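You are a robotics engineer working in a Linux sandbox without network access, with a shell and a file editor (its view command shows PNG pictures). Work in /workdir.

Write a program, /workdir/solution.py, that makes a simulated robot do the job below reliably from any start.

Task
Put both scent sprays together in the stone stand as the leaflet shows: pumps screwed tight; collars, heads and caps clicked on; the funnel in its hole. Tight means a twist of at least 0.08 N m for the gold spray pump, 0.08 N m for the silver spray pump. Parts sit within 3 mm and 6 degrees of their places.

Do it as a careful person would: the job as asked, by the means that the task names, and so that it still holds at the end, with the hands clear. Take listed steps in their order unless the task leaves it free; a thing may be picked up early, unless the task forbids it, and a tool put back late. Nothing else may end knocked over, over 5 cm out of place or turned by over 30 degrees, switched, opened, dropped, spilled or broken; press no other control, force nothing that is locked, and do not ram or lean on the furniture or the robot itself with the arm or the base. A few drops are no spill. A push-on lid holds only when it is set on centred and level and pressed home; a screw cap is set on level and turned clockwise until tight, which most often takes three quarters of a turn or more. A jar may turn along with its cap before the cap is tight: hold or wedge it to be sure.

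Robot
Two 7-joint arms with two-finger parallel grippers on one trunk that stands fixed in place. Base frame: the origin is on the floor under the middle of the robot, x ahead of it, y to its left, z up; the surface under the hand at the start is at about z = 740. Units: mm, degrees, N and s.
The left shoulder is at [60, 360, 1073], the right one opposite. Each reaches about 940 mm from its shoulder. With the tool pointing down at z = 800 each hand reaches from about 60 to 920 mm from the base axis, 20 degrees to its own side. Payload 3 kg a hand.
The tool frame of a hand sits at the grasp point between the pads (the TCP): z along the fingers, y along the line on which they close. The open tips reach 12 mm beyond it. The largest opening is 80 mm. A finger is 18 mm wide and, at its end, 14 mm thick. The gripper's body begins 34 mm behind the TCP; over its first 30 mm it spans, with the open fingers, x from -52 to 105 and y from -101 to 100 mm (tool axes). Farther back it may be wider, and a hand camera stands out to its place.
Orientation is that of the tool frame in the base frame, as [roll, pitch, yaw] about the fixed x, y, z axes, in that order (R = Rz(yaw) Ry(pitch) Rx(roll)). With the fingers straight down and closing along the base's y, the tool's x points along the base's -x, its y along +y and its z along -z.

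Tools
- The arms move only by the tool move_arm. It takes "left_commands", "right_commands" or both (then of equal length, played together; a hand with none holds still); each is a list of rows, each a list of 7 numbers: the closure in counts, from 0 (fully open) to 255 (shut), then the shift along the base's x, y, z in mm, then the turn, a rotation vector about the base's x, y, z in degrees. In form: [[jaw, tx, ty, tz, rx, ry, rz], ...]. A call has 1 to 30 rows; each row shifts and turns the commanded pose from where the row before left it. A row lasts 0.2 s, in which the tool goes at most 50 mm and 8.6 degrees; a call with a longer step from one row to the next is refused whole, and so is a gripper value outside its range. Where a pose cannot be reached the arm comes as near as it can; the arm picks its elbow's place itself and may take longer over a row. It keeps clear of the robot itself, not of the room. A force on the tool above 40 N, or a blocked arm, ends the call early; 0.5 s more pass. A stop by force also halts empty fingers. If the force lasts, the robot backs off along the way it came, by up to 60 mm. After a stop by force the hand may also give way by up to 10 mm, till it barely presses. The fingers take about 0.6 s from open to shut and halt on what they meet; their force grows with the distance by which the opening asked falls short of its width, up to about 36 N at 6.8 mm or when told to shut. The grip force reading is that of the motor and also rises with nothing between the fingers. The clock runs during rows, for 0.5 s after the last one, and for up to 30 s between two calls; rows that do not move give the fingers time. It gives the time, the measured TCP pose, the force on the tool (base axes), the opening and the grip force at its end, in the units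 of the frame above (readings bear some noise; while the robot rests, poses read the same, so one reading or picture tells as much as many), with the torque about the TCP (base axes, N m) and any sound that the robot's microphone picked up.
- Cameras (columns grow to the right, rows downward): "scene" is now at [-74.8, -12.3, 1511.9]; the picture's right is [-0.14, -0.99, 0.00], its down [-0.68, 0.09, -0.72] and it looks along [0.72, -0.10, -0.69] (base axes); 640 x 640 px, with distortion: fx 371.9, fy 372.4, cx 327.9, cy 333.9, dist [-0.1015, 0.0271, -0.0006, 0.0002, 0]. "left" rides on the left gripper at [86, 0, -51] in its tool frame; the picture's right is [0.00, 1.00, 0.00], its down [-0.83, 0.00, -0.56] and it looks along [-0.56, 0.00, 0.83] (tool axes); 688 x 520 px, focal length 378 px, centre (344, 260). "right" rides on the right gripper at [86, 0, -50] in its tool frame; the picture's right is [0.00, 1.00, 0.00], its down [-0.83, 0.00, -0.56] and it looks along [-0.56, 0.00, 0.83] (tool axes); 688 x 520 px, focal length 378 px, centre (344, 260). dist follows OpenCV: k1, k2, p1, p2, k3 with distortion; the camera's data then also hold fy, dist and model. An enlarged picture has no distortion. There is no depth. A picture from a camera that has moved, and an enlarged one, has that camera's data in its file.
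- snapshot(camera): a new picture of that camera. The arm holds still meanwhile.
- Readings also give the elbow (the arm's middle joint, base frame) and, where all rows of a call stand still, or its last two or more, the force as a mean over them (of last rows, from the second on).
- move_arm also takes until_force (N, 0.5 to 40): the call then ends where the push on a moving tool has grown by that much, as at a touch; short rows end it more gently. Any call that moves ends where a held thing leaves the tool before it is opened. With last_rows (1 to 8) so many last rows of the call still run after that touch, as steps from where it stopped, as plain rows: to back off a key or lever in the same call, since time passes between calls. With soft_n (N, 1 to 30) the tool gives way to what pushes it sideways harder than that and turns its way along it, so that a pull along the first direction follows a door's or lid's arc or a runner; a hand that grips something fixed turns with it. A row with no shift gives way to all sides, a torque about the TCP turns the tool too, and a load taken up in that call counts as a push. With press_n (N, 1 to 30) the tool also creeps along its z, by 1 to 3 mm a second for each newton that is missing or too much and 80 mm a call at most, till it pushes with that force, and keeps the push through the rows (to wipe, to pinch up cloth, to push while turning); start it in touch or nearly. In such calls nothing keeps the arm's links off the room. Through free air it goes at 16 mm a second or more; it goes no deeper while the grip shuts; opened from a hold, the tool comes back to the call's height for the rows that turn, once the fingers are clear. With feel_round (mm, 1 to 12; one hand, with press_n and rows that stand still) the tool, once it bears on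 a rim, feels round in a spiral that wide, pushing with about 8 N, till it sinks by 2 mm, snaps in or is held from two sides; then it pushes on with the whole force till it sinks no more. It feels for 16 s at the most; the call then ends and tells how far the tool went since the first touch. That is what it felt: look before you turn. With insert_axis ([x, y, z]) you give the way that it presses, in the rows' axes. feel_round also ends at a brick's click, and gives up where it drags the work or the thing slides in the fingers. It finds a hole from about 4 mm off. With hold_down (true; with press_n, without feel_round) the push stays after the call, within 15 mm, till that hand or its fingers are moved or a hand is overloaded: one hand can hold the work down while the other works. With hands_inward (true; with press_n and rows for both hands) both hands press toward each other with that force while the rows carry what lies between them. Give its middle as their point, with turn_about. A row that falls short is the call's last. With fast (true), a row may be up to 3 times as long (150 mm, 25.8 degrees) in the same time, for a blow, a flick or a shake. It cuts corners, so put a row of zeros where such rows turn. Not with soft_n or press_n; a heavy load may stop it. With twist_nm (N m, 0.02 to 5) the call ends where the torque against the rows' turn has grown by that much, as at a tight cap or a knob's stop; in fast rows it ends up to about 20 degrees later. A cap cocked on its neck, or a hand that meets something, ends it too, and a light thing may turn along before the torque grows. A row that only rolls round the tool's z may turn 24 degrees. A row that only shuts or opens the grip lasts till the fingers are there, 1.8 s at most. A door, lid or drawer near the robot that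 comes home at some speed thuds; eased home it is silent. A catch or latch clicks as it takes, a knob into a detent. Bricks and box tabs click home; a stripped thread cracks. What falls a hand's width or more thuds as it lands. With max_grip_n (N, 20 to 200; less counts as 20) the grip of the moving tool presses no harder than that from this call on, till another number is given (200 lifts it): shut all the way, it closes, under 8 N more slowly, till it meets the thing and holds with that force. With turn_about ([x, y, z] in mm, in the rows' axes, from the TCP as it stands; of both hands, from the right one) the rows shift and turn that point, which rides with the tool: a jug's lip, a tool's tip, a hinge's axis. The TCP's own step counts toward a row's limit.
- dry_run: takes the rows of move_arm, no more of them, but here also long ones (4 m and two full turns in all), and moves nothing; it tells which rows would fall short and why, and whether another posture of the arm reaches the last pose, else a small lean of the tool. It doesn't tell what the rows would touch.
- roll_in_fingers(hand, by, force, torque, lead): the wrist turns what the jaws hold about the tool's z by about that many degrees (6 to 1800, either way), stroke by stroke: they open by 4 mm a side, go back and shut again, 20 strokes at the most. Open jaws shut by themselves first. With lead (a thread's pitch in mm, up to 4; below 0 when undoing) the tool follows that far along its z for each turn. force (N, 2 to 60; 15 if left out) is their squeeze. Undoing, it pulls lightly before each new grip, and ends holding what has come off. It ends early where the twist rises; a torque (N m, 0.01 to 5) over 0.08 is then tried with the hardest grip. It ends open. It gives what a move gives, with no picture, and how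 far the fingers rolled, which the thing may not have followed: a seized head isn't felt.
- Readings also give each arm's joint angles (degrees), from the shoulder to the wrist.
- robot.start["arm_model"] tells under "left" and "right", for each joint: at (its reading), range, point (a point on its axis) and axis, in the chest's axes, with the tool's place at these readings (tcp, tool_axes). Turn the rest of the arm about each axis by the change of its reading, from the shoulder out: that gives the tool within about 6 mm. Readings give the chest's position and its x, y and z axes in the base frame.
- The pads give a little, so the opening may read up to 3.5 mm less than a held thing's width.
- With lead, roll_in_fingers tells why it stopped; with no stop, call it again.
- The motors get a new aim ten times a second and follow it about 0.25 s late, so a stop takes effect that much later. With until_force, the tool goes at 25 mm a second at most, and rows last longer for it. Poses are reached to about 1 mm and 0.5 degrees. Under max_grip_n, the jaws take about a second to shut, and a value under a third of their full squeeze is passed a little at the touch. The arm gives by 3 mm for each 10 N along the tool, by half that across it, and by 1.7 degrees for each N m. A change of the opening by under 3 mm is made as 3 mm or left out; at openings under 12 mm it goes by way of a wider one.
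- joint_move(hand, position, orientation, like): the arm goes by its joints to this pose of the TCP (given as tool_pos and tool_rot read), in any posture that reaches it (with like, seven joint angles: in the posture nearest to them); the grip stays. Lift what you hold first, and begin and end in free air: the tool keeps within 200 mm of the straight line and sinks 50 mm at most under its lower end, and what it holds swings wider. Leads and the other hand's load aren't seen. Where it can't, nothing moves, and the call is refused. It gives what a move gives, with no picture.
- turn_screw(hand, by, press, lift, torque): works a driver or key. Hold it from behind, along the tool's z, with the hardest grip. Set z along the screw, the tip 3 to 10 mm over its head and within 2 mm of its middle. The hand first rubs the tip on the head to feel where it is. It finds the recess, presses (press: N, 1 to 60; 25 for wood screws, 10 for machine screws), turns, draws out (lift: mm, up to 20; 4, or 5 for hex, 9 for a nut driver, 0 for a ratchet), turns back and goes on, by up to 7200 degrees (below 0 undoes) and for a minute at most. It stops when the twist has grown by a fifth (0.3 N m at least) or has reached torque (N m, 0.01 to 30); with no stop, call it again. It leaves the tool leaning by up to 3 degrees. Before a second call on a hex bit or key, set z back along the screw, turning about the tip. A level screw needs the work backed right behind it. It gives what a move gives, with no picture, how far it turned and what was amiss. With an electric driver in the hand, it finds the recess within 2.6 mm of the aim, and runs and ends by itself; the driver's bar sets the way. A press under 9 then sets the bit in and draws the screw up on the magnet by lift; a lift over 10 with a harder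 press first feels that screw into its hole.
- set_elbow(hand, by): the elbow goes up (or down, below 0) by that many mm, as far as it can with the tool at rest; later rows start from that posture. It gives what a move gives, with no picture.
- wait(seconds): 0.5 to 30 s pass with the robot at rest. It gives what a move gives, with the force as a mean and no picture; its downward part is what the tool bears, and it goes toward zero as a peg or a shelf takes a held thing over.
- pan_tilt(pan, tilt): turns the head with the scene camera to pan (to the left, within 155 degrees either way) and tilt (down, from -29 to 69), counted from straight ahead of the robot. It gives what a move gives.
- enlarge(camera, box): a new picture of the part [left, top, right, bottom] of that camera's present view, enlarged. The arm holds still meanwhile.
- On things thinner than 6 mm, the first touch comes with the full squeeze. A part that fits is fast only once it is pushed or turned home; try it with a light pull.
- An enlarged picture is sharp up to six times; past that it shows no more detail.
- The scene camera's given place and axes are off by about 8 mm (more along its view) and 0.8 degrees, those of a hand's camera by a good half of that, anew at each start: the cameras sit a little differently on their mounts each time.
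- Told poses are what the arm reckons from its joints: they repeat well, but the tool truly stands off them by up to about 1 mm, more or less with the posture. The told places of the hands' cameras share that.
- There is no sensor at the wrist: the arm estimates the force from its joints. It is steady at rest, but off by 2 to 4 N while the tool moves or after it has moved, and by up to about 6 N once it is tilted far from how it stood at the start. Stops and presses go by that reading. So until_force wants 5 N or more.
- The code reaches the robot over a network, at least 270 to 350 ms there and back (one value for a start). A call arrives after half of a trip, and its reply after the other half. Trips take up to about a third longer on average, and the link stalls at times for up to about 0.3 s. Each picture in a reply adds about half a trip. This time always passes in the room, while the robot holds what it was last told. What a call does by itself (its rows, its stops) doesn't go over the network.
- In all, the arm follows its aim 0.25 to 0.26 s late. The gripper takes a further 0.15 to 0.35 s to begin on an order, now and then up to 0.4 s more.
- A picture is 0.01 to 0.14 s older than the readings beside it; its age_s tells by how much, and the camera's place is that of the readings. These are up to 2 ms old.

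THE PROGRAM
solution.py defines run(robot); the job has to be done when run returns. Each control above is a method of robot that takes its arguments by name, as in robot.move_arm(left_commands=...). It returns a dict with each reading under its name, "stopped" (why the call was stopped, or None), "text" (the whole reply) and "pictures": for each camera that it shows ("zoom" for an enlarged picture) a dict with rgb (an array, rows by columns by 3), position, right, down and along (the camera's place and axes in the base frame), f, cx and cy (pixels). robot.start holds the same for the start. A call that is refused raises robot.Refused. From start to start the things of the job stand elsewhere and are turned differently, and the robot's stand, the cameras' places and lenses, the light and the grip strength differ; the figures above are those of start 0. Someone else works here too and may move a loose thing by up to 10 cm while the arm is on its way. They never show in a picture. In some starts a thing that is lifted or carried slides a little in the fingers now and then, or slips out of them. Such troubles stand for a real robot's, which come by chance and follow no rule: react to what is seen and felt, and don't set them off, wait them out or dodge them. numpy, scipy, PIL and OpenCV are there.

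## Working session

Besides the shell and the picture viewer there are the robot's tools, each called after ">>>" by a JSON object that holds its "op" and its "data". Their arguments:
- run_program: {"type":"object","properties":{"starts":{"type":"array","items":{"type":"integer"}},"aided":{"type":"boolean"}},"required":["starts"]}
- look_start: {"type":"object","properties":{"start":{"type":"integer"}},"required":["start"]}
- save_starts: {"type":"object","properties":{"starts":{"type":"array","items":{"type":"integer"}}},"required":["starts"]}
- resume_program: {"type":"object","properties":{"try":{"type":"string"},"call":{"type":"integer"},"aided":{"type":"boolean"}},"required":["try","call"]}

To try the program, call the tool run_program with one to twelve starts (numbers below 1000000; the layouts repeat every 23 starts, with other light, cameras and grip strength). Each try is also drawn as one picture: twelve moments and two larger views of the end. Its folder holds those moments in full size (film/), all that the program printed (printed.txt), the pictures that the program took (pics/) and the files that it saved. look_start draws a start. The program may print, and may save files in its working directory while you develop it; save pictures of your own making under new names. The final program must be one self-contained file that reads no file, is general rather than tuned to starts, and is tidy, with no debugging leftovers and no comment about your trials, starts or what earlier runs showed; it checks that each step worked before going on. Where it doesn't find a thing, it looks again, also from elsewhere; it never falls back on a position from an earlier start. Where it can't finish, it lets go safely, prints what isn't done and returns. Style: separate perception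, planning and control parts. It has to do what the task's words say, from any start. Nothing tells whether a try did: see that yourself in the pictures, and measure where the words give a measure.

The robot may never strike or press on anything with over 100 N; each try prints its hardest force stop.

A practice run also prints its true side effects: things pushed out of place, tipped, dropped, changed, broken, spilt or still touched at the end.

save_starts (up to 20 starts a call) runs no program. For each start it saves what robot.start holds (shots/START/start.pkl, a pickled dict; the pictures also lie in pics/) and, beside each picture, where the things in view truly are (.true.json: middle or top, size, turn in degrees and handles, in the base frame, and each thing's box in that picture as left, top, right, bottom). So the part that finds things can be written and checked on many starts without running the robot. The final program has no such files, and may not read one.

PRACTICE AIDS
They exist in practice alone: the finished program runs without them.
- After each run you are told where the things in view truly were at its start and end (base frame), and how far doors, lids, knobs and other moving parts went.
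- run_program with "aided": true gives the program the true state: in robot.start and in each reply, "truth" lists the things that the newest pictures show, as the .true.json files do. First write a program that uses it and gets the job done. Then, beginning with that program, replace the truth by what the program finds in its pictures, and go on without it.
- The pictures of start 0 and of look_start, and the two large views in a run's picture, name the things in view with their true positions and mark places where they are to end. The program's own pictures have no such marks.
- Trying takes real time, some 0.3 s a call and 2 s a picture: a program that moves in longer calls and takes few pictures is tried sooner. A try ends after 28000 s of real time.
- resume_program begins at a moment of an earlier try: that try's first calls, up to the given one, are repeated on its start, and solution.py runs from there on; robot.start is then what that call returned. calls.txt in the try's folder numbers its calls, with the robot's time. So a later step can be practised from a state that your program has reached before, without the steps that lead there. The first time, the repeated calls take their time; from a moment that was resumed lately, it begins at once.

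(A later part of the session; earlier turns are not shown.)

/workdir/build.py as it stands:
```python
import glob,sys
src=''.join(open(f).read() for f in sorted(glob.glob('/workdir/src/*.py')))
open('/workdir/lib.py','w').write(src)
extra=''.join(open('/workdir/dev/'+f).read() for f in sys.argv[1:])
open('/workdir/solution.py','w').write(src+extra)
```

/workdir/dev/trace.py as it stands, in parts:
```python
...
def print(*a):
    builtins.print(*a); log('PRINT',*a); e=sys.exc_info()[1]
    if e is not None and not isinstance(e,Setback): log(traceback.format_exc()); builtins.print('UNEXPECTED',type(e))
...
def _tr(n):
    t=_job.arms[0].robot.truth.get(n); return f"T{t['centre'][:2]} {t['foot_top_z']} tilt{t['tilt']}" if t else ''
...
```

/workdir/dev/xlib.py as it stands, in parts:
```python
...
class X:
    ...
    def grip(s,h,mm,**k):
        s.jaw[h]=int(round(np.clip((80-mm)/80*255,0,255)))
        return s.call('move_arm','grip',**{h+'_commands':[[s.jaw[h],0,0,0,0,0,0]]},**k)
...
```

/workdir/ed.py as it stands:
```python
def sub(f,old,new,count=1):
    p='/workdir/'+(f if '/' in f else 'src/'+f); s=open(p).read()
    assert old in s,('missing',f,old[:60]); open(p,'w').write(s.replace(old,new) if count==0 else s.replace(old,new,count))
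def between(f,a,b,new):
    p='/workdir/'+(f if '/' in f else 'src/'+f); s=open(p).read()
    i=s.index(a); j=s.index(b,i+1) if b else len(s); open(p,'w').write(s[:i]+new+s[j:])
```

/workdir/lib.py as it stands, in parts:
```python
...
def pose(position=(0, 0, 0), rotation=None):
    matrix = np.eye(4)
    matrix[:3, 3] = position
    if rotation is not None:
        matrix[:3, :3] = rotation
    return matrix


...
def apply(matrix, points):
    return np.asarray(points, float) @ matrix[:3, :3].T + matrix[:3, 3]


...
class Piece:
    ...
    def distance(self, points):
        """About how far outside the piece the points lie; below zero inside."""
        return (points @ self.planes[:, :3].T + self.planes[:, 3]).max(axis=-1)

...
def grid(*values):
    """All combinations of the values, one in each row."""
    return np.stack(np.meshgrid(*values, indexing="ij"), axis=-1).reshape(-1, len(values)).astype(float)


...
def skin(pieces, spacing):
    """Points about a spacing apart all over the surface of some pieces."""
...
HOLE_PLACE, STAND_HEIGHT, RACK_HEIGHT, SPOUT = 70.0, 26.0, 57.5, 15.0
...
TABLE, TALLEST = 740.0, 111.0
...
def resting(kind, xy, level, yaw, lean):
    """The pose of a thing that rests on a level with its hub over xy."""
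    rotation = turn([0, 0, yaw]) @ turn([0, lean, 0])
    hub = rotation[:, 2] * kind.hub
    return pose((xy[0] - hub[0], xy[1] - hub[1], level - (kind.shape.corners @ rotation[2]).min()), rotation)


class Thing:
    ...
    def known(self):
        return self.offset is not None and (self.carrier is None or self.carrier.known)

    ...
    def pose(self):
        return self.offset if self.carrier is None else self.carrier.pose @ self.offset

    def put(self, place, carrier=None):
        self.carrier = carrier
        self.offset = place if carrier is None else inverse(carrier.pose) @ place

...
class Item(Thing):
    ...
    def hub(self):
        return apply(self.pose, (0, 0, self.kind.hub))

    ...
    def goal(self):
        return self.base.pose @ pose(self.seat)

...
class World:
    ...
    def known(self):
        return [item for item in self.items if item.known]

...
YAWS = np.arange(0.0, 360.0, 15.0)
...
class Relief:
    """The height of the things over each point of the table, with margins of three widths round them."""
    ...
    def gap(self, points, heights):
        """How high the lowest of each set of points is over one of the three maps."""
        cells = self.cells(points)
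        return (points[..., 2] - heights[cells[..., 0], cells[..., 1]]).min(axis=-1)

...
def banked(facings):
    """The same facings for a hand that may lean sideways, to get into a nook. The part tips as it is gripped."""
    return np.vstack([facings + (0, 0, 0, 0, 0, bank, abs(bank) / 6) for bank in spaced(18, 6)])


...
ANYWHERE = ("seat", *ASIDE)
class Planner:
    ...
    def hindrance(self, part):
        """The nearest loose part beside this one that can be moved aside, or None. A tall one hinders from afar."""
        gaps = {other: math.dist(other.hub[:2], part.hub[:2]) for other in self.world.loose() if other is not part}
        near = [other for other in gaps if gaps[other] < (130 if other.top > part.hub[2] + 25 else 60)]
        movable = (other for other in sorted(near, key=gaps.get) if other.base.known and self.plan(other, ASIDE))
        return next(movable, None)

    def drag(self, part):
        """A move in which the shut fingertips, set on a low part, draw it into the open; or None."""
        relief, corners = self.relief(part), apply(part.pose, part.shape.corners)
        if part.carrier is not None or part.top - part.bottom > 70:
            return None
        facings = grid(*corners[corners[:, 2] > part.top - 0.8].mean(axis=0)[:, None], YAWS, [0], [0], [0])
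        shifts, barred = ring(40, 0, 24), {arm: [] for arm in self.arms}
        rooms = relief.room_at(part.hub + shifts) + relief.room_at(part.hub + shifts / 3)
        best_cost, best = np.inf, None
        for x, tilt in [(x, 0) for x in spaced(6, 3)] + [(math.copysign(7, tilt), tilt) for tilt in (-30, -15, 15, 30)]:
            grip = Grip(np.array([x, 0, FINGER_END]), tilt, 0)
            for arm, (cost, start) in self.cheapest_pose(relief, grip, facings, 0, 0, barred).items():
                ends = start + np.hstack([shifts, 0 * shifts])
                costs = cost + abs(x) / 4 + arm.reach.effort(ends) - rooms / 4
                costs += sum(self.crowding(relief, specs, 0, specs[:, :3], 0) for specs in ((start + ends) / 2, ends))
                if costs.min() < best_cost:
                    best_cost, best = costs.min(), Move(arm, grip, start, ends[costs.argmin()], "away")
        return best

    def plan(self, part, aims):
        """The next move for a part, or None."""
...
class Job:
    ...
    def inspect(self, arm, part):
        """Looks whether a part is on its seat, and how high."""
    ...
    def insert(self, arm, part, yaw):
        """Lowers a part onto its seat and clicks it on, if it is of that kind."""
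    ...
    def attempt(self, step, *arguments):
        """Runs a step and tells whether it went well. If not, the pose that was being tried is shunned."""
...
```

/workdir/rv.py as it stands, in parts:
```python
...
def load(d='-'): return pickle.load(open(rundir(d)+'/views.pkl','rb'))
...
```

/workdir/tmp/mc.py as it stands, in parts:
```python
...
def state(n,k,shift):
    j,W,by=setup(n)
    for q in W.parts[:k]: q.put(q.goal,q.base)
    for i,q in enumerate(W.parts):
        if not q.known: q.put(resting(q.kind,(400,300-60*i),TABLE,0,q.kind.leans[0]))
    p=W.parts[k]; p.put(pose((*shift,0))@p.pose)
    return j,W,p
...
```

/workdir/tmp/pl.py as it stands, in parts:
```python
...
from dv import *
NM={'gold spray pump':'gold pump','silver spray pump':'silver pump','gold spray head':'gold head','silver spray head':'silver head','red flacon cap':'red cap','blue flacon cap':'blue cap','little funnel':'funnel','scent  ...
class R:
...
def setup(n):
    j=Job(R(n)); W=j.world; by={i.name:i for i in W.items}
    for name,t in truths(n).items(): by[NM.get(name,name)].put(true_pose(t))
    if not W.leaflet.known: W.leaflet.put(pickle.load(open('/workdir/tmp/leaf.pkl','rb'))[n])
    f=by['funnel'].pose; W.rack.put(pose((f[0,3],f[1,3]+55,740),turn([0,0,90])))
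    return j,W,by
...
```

```bash
cd /workdir && grep -n -A12 "^HAND_BODY\|^PAD_\|^FINGER" src/10_shapes.py | head -50; cat > tmp/t52.py <<'E'
import sys,time; sys.path.insert(0,'/workdir/tmp'); sys.path.insert(0,'/workdir')
from rv import *
from pl import R
np.set_printoptions(precision=1,suppress=True,linewidth=200)
for run,k,n in (('50:3',91,'gold pump'),('50:14',75,'gold pump'),('50:8',92,'gold pump'),('52:8',102,'gold pump'),('52:7',251,'silver head')):
    V=load(run); r=V[k]; j=Job(R(0)); by={i.name:i for i in j.world.items}
    for i in j.world.items:
        P,c=r['world'][i.name]; i.put(P,by.get(c))
    p=by[n]; t=time.time(); m=j.planner.drag(p); print(run,p.hub,m and (m.arm.side,m.start,m.end-m.start), round(time.time()-t,1))
    t=time.time(); m=j.planner.plan(p,['out']); print('   out',m and (m.arm.side,m.start,m.grip.rough), round(time.time()-t,1))
E
python3 - <<'E'
from ed import sub
sub('src/30_plan.py',"facings = grid(*corners[corners[:, 2] > part.top - 0.8].mean(axis=0)[:, None], YAWS, [0], [0], [0])","facings = banked(grid(*corners[corners[:, 2] > part.top - 0.8].mean(axis=0)[:, None], YAWS, [0], [0], [0]))")
E
python3 build.py; OMP_NUM_THREADS=1 python3 tmp/t52.py; sed -i 's/for bank in spaced(18, 6)/for bank in spaced(24, 6)/' lib.py;  OMP_NUM_THREADS=1 python3 tmp/t52.py; python3 build.py
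```

```text
215:PAD_MIDDLE, PAD_HALF, FINGER_END = 3.0, 8.75, 12.4
216:FINGER = Shape([prism([(-9.3, -6.5), (9.3, -6.5), (9.3, 10), (7.3, FINGER_END), (-7.3, FINGER_END), (-9.3, 10)],
217-                      (0, 14.3)),
218-                loft(((-9.8, 9.8), (8, 15.5), -6.5), ((-12.3, 12.3), (21, 31), -34))], spacing=4)
219-PALM = Shape([loft(((-18, 18), (-101, 101), -34), ((-27, 27), (-103, 103), -60), ((-32, 32), (-103, 103), -112)),
220-              block((-53, -25), (-17, 17), (-84, -44))], spacing=20)
221:HAND_BODY = PALM.pieces + [prism([(90, -50), (112, -75), (92, -92), (70, -66)], (-17, 17)),    # the camera
222-                           prism([(25, -90), (25, -106), (85, -84), (78, -70)], (-12, 12))]    # its bracket
223:FINGER_LINES = np.array([
224-    [(-7.69, 0.49, -5.96), (-7.98, 7.47, -6)], [(-6.22, 7.96, -6.39), (9.78, 7.97, -6.38)],
225-    [(9.51, 9.42, -5.13), (9.54, 9.42, 7.37)], [(8.05, 1.03, 10.29), (8.38, 9.02, 10.22)],
226-    [(-7.99, 0.09, -5.49), (-7.93, 0, -0.09)], [(9.99, 8.44, -7.42), (11.66, 21.22, -29.38)],
227-    [(-7.99, 8.33, -7.27), (-10.72, 21.52, -29.17)], [(9.78, 16.15, -7.29), (12.29, 28.37, -29.24)]])
228-
229-
230-def finger_poses(opening):
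231-    """Where the two fingers are in the tool frame."""
232-    return [spun(angle) @ pose((0, opening / 2, 0)) for angle in (0, 180)]
233-
234-
235-def finger_marks(opening):
50:3 [510.1  69.4 776.9] ('right', array([510.2,  68.7, 801. ,  30. ,   0. ,   0. ]), array([ 20. , -34.6,   0. ,   0. ,   0. ,   0. ])) 0.2
   out None 5.3
50:14 [785.6  26.8 750.2] None 0.2
   out None 5.0
50:8 [791.9  52.1 775.9] ('left', array([ 795.3,   50.4,  800. , -195. ,  -15. ,    0. ]), array([ 20. , -34.6,   0. ,   0. ,   0. ,   0. ])) 0.2
   out None 4.8
52:8 [803.3  17.4 749.4] ('left', array([806.3,  12.7, 772.1, -60. ,   0. ,  18. ]), array([-28.3, -28.3,   0. ,   0. ,   0. ,   0. ])) 0.2
   out None 4.1
52:7 [900.7 121.3 747.1] ('left', array([900.5, 122.8, 768.1,  -0. ,  30. , -12. ]), array([-40.,   0.,   0.,   0.,   0.,   0.])) 0.4
   out None 4.0
50:3 [510.1  69.4 776.9] ('right', array([510.2,  68.7, 801. ,  30. ,   0. ,   0. ]), array([ 20. , -34.6,   0. ,   0. ,   0. ,   0. ])) 0.2
   out None 4.9
50:14 [785.6  26.8 750.2] None 0.2
   out None 4.4
50:8 [791.9  52.1 775.9] ('left', array([ 795.3,   50.4,  800. , -195. ,  -15. ,    0. ]), array([ 20. , -34.6,   0. ,   0. ,   0. ,   0. ])) 0.5
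   out None 4.8
52:8 [803.3  17.4 749.4] ('left', array([806.3,  12.7, 772.1, -60. ,   0. ,  18. ]), array([-28.3, -28.3,   0. ,   0. ,   0. ,   0. ])) 0.2
   out None 5.2
52:7 [900.7 121.3 747.1] ('left', array([900.5, 122.8, 768.1,  -0. ,  30. , -12. ]), array([-40.,   0.,   0.,   0.,   0.,   0.])) 0.3
   out None 4.3
```

```bash
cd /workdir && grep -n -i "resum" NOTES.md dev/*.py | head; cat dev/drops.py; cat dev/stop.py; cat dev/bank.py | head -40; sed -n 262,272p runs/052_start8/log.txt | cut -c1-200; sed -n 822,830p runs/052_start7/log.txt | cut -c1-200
```

```text
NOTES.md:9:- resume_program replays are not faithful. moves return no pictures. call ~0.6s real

# stress test: drop parts onto others, then see whether they are fetched out again
def _drop(job,name,onto,offset,gap,rng):
    W=job.world; N={i.name:i for i in W.items}; part,other=N[name],N[onto]
    if not(part.known and other.known): return False
    job.planner.shunned={a:[] for a in job.arms}
    _so=Planner.stopovers; at=apply(other.pose,(*offset,other.kind.hub))
    def near(s,p):
        rows=_so(s,p); rows=rows[np.abs(np.abs(rows[:,4])-(lean_of(p.pose) if p.name!='funnel' else 67))<12]; rows[:,:2]+=at[:2]-np.array([apply(pose(r[:3],turn([0,0,r[3]])@turn([0,r[4],0])),p.kind.hub*UP)[:2] for r in rows]); rows[:,2]+=other.top-TABLE+25; return rows
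    Planner.stopovers=near
    try: move=job.approach(part,('stopover',))
    finally: Planner.stopovers=_so
    if move is None: return False
    arm=move.arm; job.take(part,move); arm.rise(40)
    at=apply(other.pose,(*offset,other.kind.hub))
    job.travel(arm,move.end); spec=arm.spec; spec[:2]+=at[:2]-part.hub[:2]
    top=max([o.top for o in W.known() if o is not part and o is not W.leaflet and math.dist(o.hub[:2],at[:2])<45]+[other.top])
    low=min(part.bottom,arm.pose[2,3]-16)
    spec[2]+=top+gap-low
    job.travel(arm,spec); arm.feel_to(spec); arm.open_to(arm.opening+22); arm.run([[arm.jaw,0,0,0,0,0,0]]*5); arm.rise(60); part.lose()
    arm.robot.snapshot(camera=arm.side)
    log('#### DROPPED',name,'onto',onto,_tr(name),_tr(onto)); return True
def _fetch(job,name):
    part={i.name:i for i in job.world.items}[name]
    fails=0
    for k in range(9):
        if not job.attempt(job.recover): continue
        if not part.known or fails>=2: fails=0; job.attempt(job.search_for,part); continue
        def step(part):
            move=job.approach(part,ASIDE)
            if move is None:
                job.look_from_above(part); move=job.approach(part,ASIDE)
            if move is None: job.make_room(part) if hasattr(job,'make_room') else job.move_aside(job.planner.hindrance(part)); raise Setback('made room')
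            job.take(part,move); job.set_down(move.arm,part,move.end)
        if job.attempt(step,part):
            print('#### FETCHED',name,'tries',k+1); return True
        fails+=1
    print('#### FAILED',name,_tr(name)); return False
SCEN=[[('gold pump','gold collar',(0,0),3),('silver pump','red cap',(0,0),2),('silver collar','silver head',(6,0),3),('funnel','rack',(20,24),3),('blue cap','gold pump',(0,0),3)],
      [('silver pump','silver collar',(2,0),3),('gold pump','stone stand',(20,42),3),('red cap','gold collar',(8,0),3),('silver collar','stone stand',(-10,-40),3),('blue flacon','gold collar',(10,0),3)],
      [('gold collar','gold pump',(0,0),3),('silver head','stone stand',(0,44),0),('gold pump','gold head',(0,0),2),('funnel','stone stand',(0,-46),3),('pink flacon','stone stand',(-45,6),3)]]
SCEN.append([('funnel','rack',(0,0),'wall'),('gold pump','stone stand',(0,0),'wall'),('red cap','rack',(0,0),'wall'),('silver head','rack',(0,0),'wall'),('silver pump','rack',(0,0),'wall')])
def _wall(job,name,onto):
    """sets a part down lying along a wall: the fingers hold it from above, opened little"""
    W=job.world; N={i.name:i for i in W.items}; part,wall=N[name],N[onto]; half=36 if onto!='rack' else 20
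    side=min((1,-1),key=lambda s:apply(wall.pose,(0,s*50,0))[0]); out=wall.pose[:3,1]*side; hd=heading(wall.pose[:3,0])
    lean=67 if name=='funnel' else 90; r={'funnel':15,'pump':10.5,'cap':17,'head':7}[name.split()[-1]]
    at=apply(wall.pose,(0,side*(half+r+36),0)); _so=Planner.stopovers; job.planner.shunned={a:[] for a in job.arms}
    def along(s,p): return np.array([[*resting(p.kind,at[:2],TABLE,y,lean)[:3,3],y+f,lean*(1 if f==0 else -1),0] for y in (hd,hd+180) for f in (0,180)])
    Planner.stopovers=along
    try: move=job.approach(part,('stopover',))
    finally: Planner.stopovers=_so
    if move is None: return False
    arm=move.arm; job.take(part,move); job.set_down(arm,part,move.end); job.look_for(arm,part)
    # push it against the wall with the shut fingers
    spec=np.array([*(part.hub[:2]+out[:2]*(r+16)),TABLE+15,heading(-out),22]); job.travel(arm,raised(spec,40)); arm.open_to(0); arm.move(raised(spec,25)); arm.feel_to(spec)
    gap=(part.hub-wall.pose[:3,3])@out-half-r; spec[:2]-=out[:2]*(gap+2); arm.move(spec,step=3); spec[:2]+=out[:2]*8; arm.move(spec); arm.rise(70); arm.open_to(80); part.lose()
    arm.robot.snapshot(camera=arm.side); log('#### DROPPED',name,'onto',onto,_tr(name)); return True
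def main(job):
    for step in (job.prepare,job.recover): job.attempt(step)
    rng=0
    for sc in SCEN[3]:
        ok=[False]
        def d(): ok[0]=_wall(job,*sc[:2]) if sc[3]=='wall' else _drop(job,*sc,rng)
        job.attempt(d)
        if ok[0]: _fetch(job,sc[0])
        else: print('#### NOT DROPPED',sc[0])
        job.attempt(job.recover)
def _which(job):
    import os; return int(os.getcwd().split('start')[-1])%len(SCEN) if 'start' in os.getcwd() else int(abs(job.arms[0].robot.start['left_tool_pos'][0])*10)%len(SCEN)

def main(job):
    for step in (job.prepare, job.recover): job.attempt(step)
    log('KNOWN',[(i.name,i.known) for i in job.world.items])

_opts=Planner.options; _done=set()
def _options(s,part):
    o=list(_opts(s,part))
    if len(o)==5 and part.name not in _done and s is _job.planner:
        aim,g,st,e=o[3]; k=[p.name for p in s.world.parts].index(part.name)+int(s.world.stand.pose[0,3]>600)
        want=(18,-9,-18,9)[k%4]
        yield aim,g,st[st[:,5]==want],e
    yield from o
Planner.options=_options
_take=Job.take
def _tk(s,part,move):
    _take(s,part,move); _done.add(part.name)
Job.take=_tk
 held gold pump v85 s0.62 True o[44.63 -0.2  41.07] slant 52.3 spin 0.0 T[759.0, 65.0] [836.0, 909.0] tilt0 
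  [456] move l 2x j255 [0.0, 0.0, 24.5, 0.0, 0.0, 0.0]  -> [758.9, 70.0, 922.9] F[-1.6, -0.5, 2.5] w20.1 q[-6, 47, 26, 84, 45, 50, -108]  
  [458] move l 2x j255 [71.0, 2.1, 0.8, -0.1, -0.1, 0.1]  -> [830.7, 71.8, 923.8] F[-3.7, 0.0, 1.4] w20.1 q[-1, 63, 23, 55, 37, 60, -99]  
  [459] move l 1x j165 [0, 0, 0, 0, 0, 0]  -> [830.7, 71.9, 924.0] F[-3.4, 0.6, 1.7] w28.2 q[-1, 63, 23, 56, 37, 60, -99]  {'heard': 'thud'}
  [461] move l 4x j165 [0, 0, 0, 0, 0, 0]  -> [830.7, 71.9, 924.0] F[-3.4, 0.6, 1.8] w28.2 q[-1, 63, 23, 56, 37, 60, -99]  
  [462] move l 3x j165 [0.0, 0.0, 25.0, 0.0, 0.0, 0.0]  -> [830.8, 71.8, 949.1] F[-1.2, -0.5, 2.2] w28.2 q[-1, 61, 23, 56, 37, 61, -98]  
  [464] move l 1x j255 [0, 0, 0, 0, 0, 0]  -> [830.7, 71.6, 949.1] F[-1.2, -0.5, 2.3] w0.0 q[-1, 61, 23, 56, 37, 61, -98]  
#### DROPPED gold pump 70 125 T[814.0, 36.0] [735.0, 765.0] tilt90
PRINT gold pump: let fall 70
  [466] move l 1x j255 [0, 0, 0, 0, 0, 0]  -> [830.7, 71.6, 949.1] F[-1.2, -0.6, 2.3] w0.0 q[-1, 61, 23, 56, 37, 61, -98]  
  [469] move l 11x j0 [-210.7, -31.6, 90.9, 46.6, 21.6, 49.9]  -> [619.0, 40.0, 1040.7] F[-0.2, 0.0, 2.3] w79.6 q[33, 18, -4, 99, 1, 63, -11]  
 held silver head v242 s0.54 True o[-2.82  0.   15.01] slant -14.2 spin 0.0 T[492.0, 68.0] [857.0, 873.0] tilt1 
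  [1643] move l 2x j255 [-24.1, 43.8, 0.0, 0.0, -0.0, -0.0]  -> [467.6, 110.3, 871.9] F[-0.9, -0.5, 0.1] w12.7 q[16, 13, 18, 133, -19, 47, -27]  
  [1645] move l 1x j189 [0, 0, 0, 0, 0, 0]  -> [467.5, 109.9, 872.1] F[-0.7, -0.2, 0.3] w20.8 q[16, 13, 18, 133, -19, 47, -27]  {'heard': 'thud'}
  [1646] move l 4x j189 [0, 0, 0, 0, 0, 0]  -> [467.5, 110.0, 872.1] F[-0.6, -0.3, 0.0] w20.8 q[16, 13, 18, 133, -19, 47, -27]  
  [1648] move l 3x j189 [0.0, 0.0, 25.0, 0.0, 0.0, 0.0]  -> [467.9, 110.2, 897.1] F[-1.4, 0.4, -0.2] w20.8 q[16, 10, 18, 133, -17, 50, -29]  
  [1649] move l 1x j255 [0, 0, 0, 0, 0, 0]  -> [467.9, 110.2, 896.9] F[-1.3, 0.4, 0.1] w0.0 q[16, 10, 18, 133, -17, 50, -28]  
#### DROPPED silver head 50 55 T[901.0, 122.0] [740.0, 754.0] tilt90
PRINT silver head: let fall 50
  [1650] move l 1x j255 [0, 0, 0, 0, 0, 0]  -> [467.9, 110.2, 896.9] F[-1.3, 0.4, 0.0] w0.0 q[16, 10, 18, 133, -17, 50, -28]  
```

```bash
cd /workdir && cat > dev/dragtest.py <<'E'

def main(job):
    for step in (job.prepare,job.recover): job.attempt(step)
    W=job.world; cp=Planner.cheapest_pose; want=[None]; rng=np.random.default_rng(int(W.stand.pose[0,3]))
    def _cp(s,relief,grip,facings,*a,**k):
        if want[0]:
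            facings=facings[(facings[:,5]==want[0][1])&(grip.slant==want[0][0])]
        return cp(s,relief,grip,facings,*a,**k)
    Planner.cheapest_pose=_cp
    plan=Planner.plan; Planner.hindrance=lambda *a:None; Planner.plan=lambda s,p,aims: None if aims==['out'] else plan(s,p,aims)
    for part in W.parts[2:10]+W.parts[2:4]:
        job.attempt(job.recover)
        if not part.known or not job.attempt(job.look_from_above,part): continue
        want[0]=(rng.choice([0,15,30,-15,-30]),rng.choice([18,-12,-18,12])); before=_tr(part.name); m=job.planner.drag(part)
        ok=job.attempt(job.make_room,part); w=want[0]; want[0]=None
        job.attempt(job.recover)
        print(part.name,w,ok,m and (m.end-m.start)[:2].round(),before,'->',_tr(part.name))
E
python3 build.py trace.py dragtest.py
```

```text
(no output)
```

>>> {"op": "run_program", "data": {"starts": [3,8], "aided": true}}

```text
start 3: the program ran to its end; ended at 59 s after 44 calls; force stops 0; side effects: none; picture: runs/053_start3/film.png
truly, at the start (base frame, mm): stone stand middle [520.0, 100.0, 753.0], turned 31.0 degrees; pink flacon middle [591.0, 332.0, 777.0], turned 6.0 degrees; blue flacon middle [730.0, 351.0, 777.0], turned 168.0 degrees; little funnel middle [735.0, -225.0, 800.0], turned -90.0 degrees; gold spray pump middle [597.0, -111.0, 751.0], turned 27.0 degrees; gold collar middle [687.0, 69.0, 747.0], turned -34.0 degrees; gold spray head middle [758.0, 133.0, 748.0], turned -117.0 degrees; red flacon cap middle [666.0, -214.0, 758.0], turned 51.0 degrees; silver spray pump middle [456.0, -86.0, 751.0], turned 21.0 degrees; silver collar middle [494.0, 307.0, 747.0], turned -7.0 degrees; silver spray head middle [737.0, 7.0, 748.0], turned -38.0 degrees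; blue flacon cap middle [670.0, -313.0, 758.0], turned 61.0 degrees; scent spray leaflet middle [939.0, 57.0, 873.0], turned -91.0 degrees
truly, at the end (base frame, mm): stone stand middle [520.0, 100.0, 753.0], turned 31.0 degrees; pink flacon middle [591.0, 332.0, 777.0], turned 6.0 degrees; blue flacon middle [730.0, 351.0, 777.0], turned 168.0 degrees; little funnel middle [735.0, -225.0, 800.0], turned -90.0 degrees; gold spray pump middle [663.0, -87.0, 750.0], turned -60.0 degrees; gold collar middle [687.0, 69.0, 747.0], turned -34.0 degrees; gold spray head middle [758.0, 133.0, 748.0], turned -117.0 degrees; red flacon cap middle [666.0, -214.0, 758.0], turned 51.0 degrees; silver spray pump middle [456.0, -86.0, 751.0], turned 21.0 degrees; silver collar middle [494.0, 307.0, 747.0], turned -7.0 degrees; silver spray head middle [737.0, 7.0, 748.0], turned -38.0 degrees; blue flacon cap middle [670.0, -313.0, 758.0], turned 61.0 degrees; scent spray leaflet middle [939.0, 57.0, 873.0], turned -91.0 degrees
                                                                 ~~~~~~~~~~~~~~~~^^^^^^
  File "solution.py", line 1489, in drag
    ends = start + np.hstack([shifts, 0 * shifts])
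           ~~~~~~^~~~~~~~~~~~~~~~~~~~~~~~~~~~~~~~~
TypeError: unsupported operand type(s) for +: 'NoneType' and 'float'

start 8: the program ran to its end; ended at 56 s after 41 calls; force stops 0; side effects: none; picture: runs/053_start8/film.png
truly, at the start (base frame, mm): stone stand middle [711.0, 71.0, 753.0], turned 171.0 degrees; pink flacon middle [596.0, 232.0, 777.0], turned 72.0 degrees; blue flacon middle [733.0, 296.0, 777.0], turned 102.0 degrees; little funnel middle [735.0, -225.0, 800.0], turned -90.0 degrees; gold spray pump middle [518.0, 71.0, 751.0], turned -146.0 degrees; gold collar middle [438.0, 232.0, 747.0], turned 109.0 degrees; gold spray head middle [518.0, 284.0, 748.0], turned 38.0 degrees; red flacon cap middle [626.0, -237.0, 758.0], turned 92.0 degrees; silver spray pump middle [567.0, -45.0, 751.0], turned -103.0 degrees; silver collar middle [790.0, 233.0, 747.0], turned -36.0 degrees; silver spray head middle [738.0, 164.0, 748.0], turned -110.0 degrees; blue flacon cap middle [780.0, -71.0, 758.0], turned -5.0 degrees
truly, at the end (base frame, mm): stone stand middle [711.0, 71.0, 753.0], turned 171.0 degrees; pink flacon middle [596.0, 232.0, 777.0], turned 72.0 degrees; blue flacon middle [733.0, 296.0, 777.0], turned 102.0 degrees; little funnel middle [735.0, -225.0, 800.0], turned -90.0 degrees; gold spray pump middle [518.0, 71.0, 751.0], turned -146.0 degrees; gold collar middle [438.0, 232.0, 747.0], turned 109.0 degrees; red flacon cap middle [626.0, -237.0, 758.0], turned 92.0 degrees; silver spray pump middle [567.0, -45.0, 751.0], turned -103.0 degrees; blue flacon cap middle [780.0, -71.0, 758.0], turned -5.0 degrees; scent spray leaflet middle [945.0, 84.0, 873.0], turned -92.0 degrees
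                                                                 ~~~~~~~~~~~~~~~~^^^^^^
  File "solution.py", line 1489, in drag
    ends = start + np.hstack([shifts, 0 * shifts])
           ~~~~~~^~~~~~~~~~~~~~~~~~~~~~~~~~~~~~~~~
TypeError: unsupported operand type(s) for +: 'NoneType' and 'float'
```

```bash
cd /workdir && python3 - <<'E'
from ed import sub
sub('dev/dragtest.py',"facings=facings[(facings[:,5]==want[0][1])&(grip.slant==want[0][0])]","facings=facings.copy(); facings[~((facings[:,5]==want[0][1])&(grip.slant==want[0][0])),6]=np.inf")
E
python3 build.py trace.py dragtest.py
```

```text
(no output)
```

>>> {"op": "run_program", "data": {"starts": [3,8], "aided": true}}

```text
start 3: the program ran to its end; ended at 1885 s after 1266 calls; force stops 0; side effects: sc pink collar on the floor; picture: runs/054_start3/film.png
truly, at the start (base frame, mm): stone stand middle [520.0, 100.0, 753.0], turned 31.0 degrees; pink flacon middle [591.0, 332.0, 777.0], turned 6.0 degrees; blue flacon middle [730.0, 351.0, 777.0], turned 168.0 degrees; little funnel middle [735.0, -225.0, 800.0], turned -90.0 degrees; gold spray pump middle [597.0, -111.0, 751.0], turned 27.0 degrees; gold collar middle [687.0, 69.0, 747.0], turned -34.0 degrees; gold spray head middle [758.0, 133.0, 748.0], turned -117.0 degrees; red flacon cap middle [666.0, -214.0, 758.0], turned 51.0 degrees; silver spray pump middle [456.0, -86.0, 751.0], turned 21.0 degrees; silver collar middle [494.0, 307.0, 747.0], turned -7.0 degrees; silver spray head middle [737.0, 7.0, 748.0], turned -38.0 degrees; blue flacon cap middle [670.0, -313.0, 758.0], turned 61.0 degrees; scent spray leaflet middle [939.0, 57.0, 873.0], turned -91.0 degrees
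truly, at the end (base frame, mm): stone stand middle [520.0, 100.0, 753.0], turned 31.0 degrees; pink flacon middle [591.0, 332.0, 777.0], turned 6.0 degrees; blue flacon middle [730.0, 351.0, 777.0], turned 168.0 degrees; little funnel middle [735.0, -225.0, 800.0], turned -90.0 degrees; gold spray pump middle [612.0, -98.0, 750.0], turned 92.0 degrees; gold spray head middle [759.0, 133.0, 748.0], turned -113.0 degrees; red flacon cap middle [669.0, -215.0, 758.0], turned 56.0 degrees; silver spray pump middle [453.0, -124.0, 750.0], turned 21.0 degrees; silver collar middle [472.0, 293.0, 747.0], turned -6.0 degrees; silver spray head middle [739.0, 7.0, 748.0], turned -38.0 degrees; blue flacon cap middle [671.0, -312.0, 758.0], turned 60.0 degrees
gold pump (np.int64(-15), np.int64(18)) True [20. 35.] T[597.0, -111.0] [740.0, 761.0] tilt90 -> T[597.0, -110.0] [737.0, 763.0] tilt90
silver pump (np.int64(15), np.int64(18)) True [-35. -20.] T[456.0, -86.0] [740.0, 761.0] tilt90 -> T[466.0, -109.0] [737.0, 763.0] tilt90
gold collar (np.int64(15), np.int64(-18)) True [-35. -20.] T[687.0, 69.0] [740.0, 755.0] tilt0 -> T[371.0, 576.0] [1019.0, 1060.0] tilt55
silver collar (np.int64(-15), np.int64(-12)) True [-35. -20.] T[494.0, 307.0] [740.0, 755.0] tilt0 -> T[472.0, 293.0] [740.0, 755.0] tilt0
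gold head (np.int64(0), np.int64(-12)) True [-35.  20.] T[758.0, 133.0] [740.0, 756.0] tilt0 -> T[759.0, 133.0] [740.0, 756.0] tilt0
silver head (np.int64(15), np.int64(12)) True [-35.  20.] T[737.0, 7.0] [740.0, 756.0] tilt0 -> T[739.0, 7.0] [740.0, 756.0] tilt0
red cap (np.int64(0), np.int64(-12)) True [-40.   0.] T[666.0, -214.0] [740.0, 777.0] tilt0 -> T[669.0, -215.0] [740.0, 777.0] tilt0
blue cap (np.int64(30), np.int64(18)) True [-10. -39.] T[670.0, -313.0] [740.0, 777.0] tilt0 -> T[671.0, -312.0] [740.0, 777.0] tilt0
gold pump (np.int64(15), np.int64(18)) True [20. 35.] T[597.0, -110.0] [737.0, 763.0] tilt90 -> T[612.0, -98.0] [737.0, 763.0] tilt90
silver pump (np.int64(0), np.int64(18)) True [-40.   0.] T[466.0, -109.0] [737.0, 763.0] tilt90 -> T[453.0, -124.0] [735.0, 765.0] tilt90

start 8: the program ran to its end; ended at 365 s after 221 calls; force stops 0; side effects: none; picture: runs/054_start8/film.png
truly, at the start (base frame, mm): stone stand middle [711.0, 71.0, 753.0], turned 171.0 degrees; pink flacon middle [596.0, 232.0, 777.0], turned 72.0 degrees; blue flacon middle [733.0, 296.0, 777.0], turned 102.0 degrees; little funnel middle [735.0, -225.0, 800.0], turned -90.0 degrees; gold spray pump middle [518.0, 71.0, 751.0], turned -146.0 degrees; gold collar middle [438.0, 232.0, 747.0], turned 109.0 degrees; gold spray head middle [518.0, 284.0, 748.0], turned 38.0 degrees; red flacon cap middle [626.0, -237.0, 758.0], turned 92.0 degrees; silver spray pump middle [567.0, -45.0, 751.0], turned -103.0 degrees; silver collar middle [790.0, 233.0, 747.0], turned -36.0 degrees; silver spray head middle [738.0, 164.0, 748.0], turned -110.0 degrees; blue flacon cap middle [780.0, -71.0, 758.0], turned -5.0 degrees
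truly, at the end (base frame, mm): stone stand middle [711.0, 71.0, 753.0], turned 171.0 degrees; pink flacon middle [596.0, 232.0, 777.0], turned 72.0 degrees; blue flacon middle [733.0, 296.0, 777.0], turned 102.0 degrees; little funnel middle [735.0, -225.0, 800.0], turned -90.0 degrees; gold spray pump middle [499.0, 72.0, 750.0], turned 162.0 degrees; gold collar middle [402.0, 219.0, 747.0], turned 107.0 degrees; gold spray head middle [500.0, 316.0, 748.0], turned 38.0 degrees; red flacon cap middle [630.0, -236.0, 758.0], turned 88.0 degrees; silver spray pump middle [570.0, -46.0, 750.0], turned -12.0 degrees; silver collar middle [753.0, 227.0, 747.0], turned -26.0 degrees; silver spray head middle [768.0, 155.0, 748.0], turned -110.0 degrees; blue flacon cap middle [777.0, -79.0, 758.0], turned 5.0 degrees
gold pump (np.int64(15), np.int64(-18)) True [-39.  10.] T[518.0, 71.0] [740.0, 761.0] tilt90 -> T[509.0, 68.0] [737.0, 763.0] tilt90
silver pump (np.int64(-30), np.int64(-12)) True [  0. -40.] T[567.0, -45.0] [740.0, 761.0] tilt90 -> T[570.0, -45.0] [737.0, 763.0] tilt90
gold collar (np.int64(-30), np.int64(12)) True [-39. -10.] T[438.0, 232.0] [740.0, 755.0] tilt0 -> T[402.0, 219.0] [740.0, 755.0] tilt0
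silver collar (np.int64(-30), np.int64(12)) True [-39. -10.] T[790.0, 233.0] [740.0, 755.0] tilt0 -> T[753.0, 227.0] [740.0, 755.0] tilt0
gold head (np.int64(15), np.int64(18)) True [-20.  35.] T[518.0, 284.0] [740.0, 756.0] tilt0 -> T[500.0, 316.0] [740.0, 756.0] tilt0
silver head (np.int64(0), np.int64(18)) True [ 39. -10.] T[738.0, 164.0] [740.0, 756.0] tilt0 -> T[768.0, 155.0] [740.0, 756.0] tilt0
red cap (np.int64(-30), np.int64(-12)) True [-40.   0.] T[626.0, -237.0] [740.0, 777.0] tilt0 -> T[630.0, -236.0] [740.0, 777.0] tilt0
blue cap (np.int64(30), np.int64(-18)) True [ 0. 40.] T[780.0, -71.0] [740.0, 777.0] tilt0 -> T[777.0, -79.0] [740.0, 777.0] tilt0
gold pump (np.int64(-30), np.int64(-18)) True [-40.   0.] T[509.0, 68.0] [737.0, 763.0] tilt90 -> T[499.0, 72.0] [735.0, 765.0] tilt90
silver pump (np.int64(-30), np.int64(18)) True [  0. -40.] T[570.0, -45.0] [737.0, 763.0] tilt90 -> T[570.0, -46.0] [737.0, 763.0] tilt90
```

```bash
cd /workdir && cp -r src tmp/src_054 && python3 - <<'E'
from ed import *
import inspect; print(inspect.getsource(between))
E
cat tmp/mc2.py; cat tmp/pl.py | head -40; grep -n -A6 "^def ring\|^def grid\|^def spaced" src/10_shapes.py
```

```text
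def between(f,a,b,new):
    p='/workdir/'+(f if '/' in f else 'src/'+f); s=open(p).read()
    i=s.index(a); j=s.index(b,i+1) if b else len(s); open(p,'w').write(s[:i]+new+s[j:])

from mc import *
RR=pickle.load(open('/workdir/tmp/mc.pkl','rb'))
cases=[r for r in RR if r[3] in('NONE','drag','neighbour')]
cases.append((8,9,np.array([793,-12])-LAY[8]['blue cap'][:2,3],'NONE100','blue cap',(793,-12)))
for n,k,s,v,name,at in cases:
    j,W,p=state(n,k,s); t=time.time(); w,m=verdict(j,p)
    print(n,name,at,v,'->',w,(m.arm.side,m.start.round(0)) if m else '',f'{time.time()-t:.0f}s',flush=True)
import sys,time; sys.path.insert(0,'/workdir')
from dv import *
NM={'gold spray pump':'gold pump','silver spray pump':'silver pump','gold spray head':'gold head','silver spray head':'silver head','red flacon cap':'red cap','blue flacon cap':'blue cap','little funnel':'funnel','scent spray leaflet':'leaflet'}
class R:
    Refused=KeyError
    def __init__(s,n): s.start=pickle.load(open(f'/workdir/shots/{n}/start.pkl','rb'))
    def dry_run(s,**k): return {'every row is in reach':1}
def setup(n):
    j=Job(R(n)); W=j.world; by={i.name:i for i in W.items}
    for name,t in truths(n).items(): by[NM.get(name,name)].put(true_pose(t))
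    if not W.leaflet.known: W.leaflet.put(pickle.load(open('/workdir/tmp/leaf.pkl','rb'))[n])
    f=by['funnel'].pose; W.rack.put(pose((f[0,3],f[1,3]+55,740),turn([0,0,90])))
    return j,W,by
def play(j,p):
    out=[]
    for k in range(5):
        m=j.planner.plan(p,ANYWHERE)
        if m is None: out.append('NONE'); break
        out.append(f"{m.arm.side[0]}{'' if m.aim=='seat' else ':'+m.aim}({m.start[4]:.0f},{m.end[4]:.0f})")
        if m.aim=='seat': break
        P=hand_pose(m.end)@inverse(hand_pose(m.start))@p.pose
        lean=min(p.kind.leans,key=lambda l:abs(l-lean_of(P))); hub=apply(P,(0,0,p.kind.hub))
        p.put(resting(p.kind,hub[:2],TABLE,heading(P[:3,2]) if 20<lean<160 else heading(P[:3,0]),90 if lean==80 else lean))
    return '>'.join(out)
if __name__=='__main__':
  for n in map(int,sys.argv[1:]):
    j,W,by=setup(n); t=time.time(); out=[]
    if not all(i.known for i in W.items): print(n,'missing',[i.name for i in W.items if not i.known]); continue
    for p in W.parts:
        out.append(play(j,p)); p.put(p.goal,p.base)
        if 'pump' in p.name:
            m=j.planner.plan(p,ANYWHERE); out[-1]+='+'+(f"{m.arm.side[0]}{m.grip.origin[2]:.0f}" if m else 'NONE')
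    print(n,' '.join(out),f'{time.time()-t:.0f}s',flush=True)
52:def ring(radius, z, count=48, x=0.0):
53-    angles = np.linspace(0, 2 * np.pi, count, endpoint=False)
54-    return np.column_stack([x + radius * np.cos(angles), radius * np.sin(angles), np.full(count, z)])
55-
56-
57-def along_line(start, end, spacing):
58-    """Evenly spaced points of a line, and its direction at each of them."""
--
101:def spaced(reach, step):
102-    """Values a step apart, as far as 'reach' to either side of zero."""
103-    return step * np.arange(-round(reach / step), round(reach / step) + 1)
104-
105-
106:def grid(*values):
107-    """All combinations of the values, one in each row."""
108-    return np.stack(np.meshgrid(*values, indexing="ij"), axis=-1).reshape(-1, len(values)).astype(float)
109-
110-
111-def block(xs, ys, zs, rounding=0.0):
112-    corners = grid(*[(low + rounding, high - rounding) for low, high in (xs, ys, zs)])
```

```bash
cd /workdir && python3 build.py && cd tmp && cat > mc6.py <<'E'
from mc import *
def fallen(n,k,rng):
    for _ in range(400):
        j,W,p=state(n,k,(0,0)); lean=rng.choice([l for l in p.kind.leans if l!=180])
        xy=p.goal[:2,3]+rng.normal(0,45,2); loc=apply(inverse(W.stand.pose),(*xy,750))
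        on=W.stand.shape.pieces[0].distance(loc)<-3
        p.put(resting(p.kind,xy,TABLE+on*STAND_HEIGHT,rng.uniform(0,360),lean))
        R=Relief([],[i for i in W.known() if i is not p])
        if R.gap(apply(p.pose,skin(p.shape.pieces,4)),R.tight)>-1.5: return j,W,p
def work(n):
    rng=np.random.default_rng(n+100); out=[]
    for k in (n%2,2+n%2,4+n%2,7-n%2,8+n%2,10):
        j,W,p=fallen(n,k,rng); m=j.planner.plan(p,(*ANYWHERE,'out'))
        v=m.aim if m else 'neighbour' if j.planner.hindrance(p) else 'NONE'
        out.append((n,k,p.pose,v)); print(n,p.name,p.hub.round(),v,flush=True)
    return out
if __name__=='__main__':
    with Pool(2) as P: RR=sum(P.map(work,range(23),1),[])
    pickle.dump(RR,open('mc6.pkl','wb'))
E
OMP_NUM_THREADS=1 timeout 570 python3 mc6.py > mc6.out; awk '{print $NF}' mc6.out | sort | uniq -c; grep "NONE\|neigh" mc6.out
```

```text
     14 NONE
     19 away
      4 neighbour
      3 out
     69 seat
     29 stopover
1 silver pump [585.  -2. 750.] neighbour
5 gold head [ 433. -126.  747.] NONE
9 silver pump [695. 176. 776.] NONE
10 pink flacon [574. 264. 757.] NONE
9 gold head [697. 165. 775.] NONE
9 blue cap [696. 221. 757.] NONE
10 funnel [595. 239. 781.] NONE
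13 gold head [837.  67. 747.] NONE
15 blue flacon [734. 219. 783.] NONE
16 gold pump [762. -67. 776.] NONE
16 gold collar [795.  22. 747.] neighbour
16 silver head [774.  -7. 773.] NONE
17 gold head [672. 105. 747.] NONE
16 red cap [744.  33. 757.] NONE
18 gold pump [609. -28. 750.] neighbour
20 pink flacon [ 542. -129.  757.] neighbour
20 silver head [ 613. -135.  775.] NONE
21 funnel [499.  51. 781.] NONE
```

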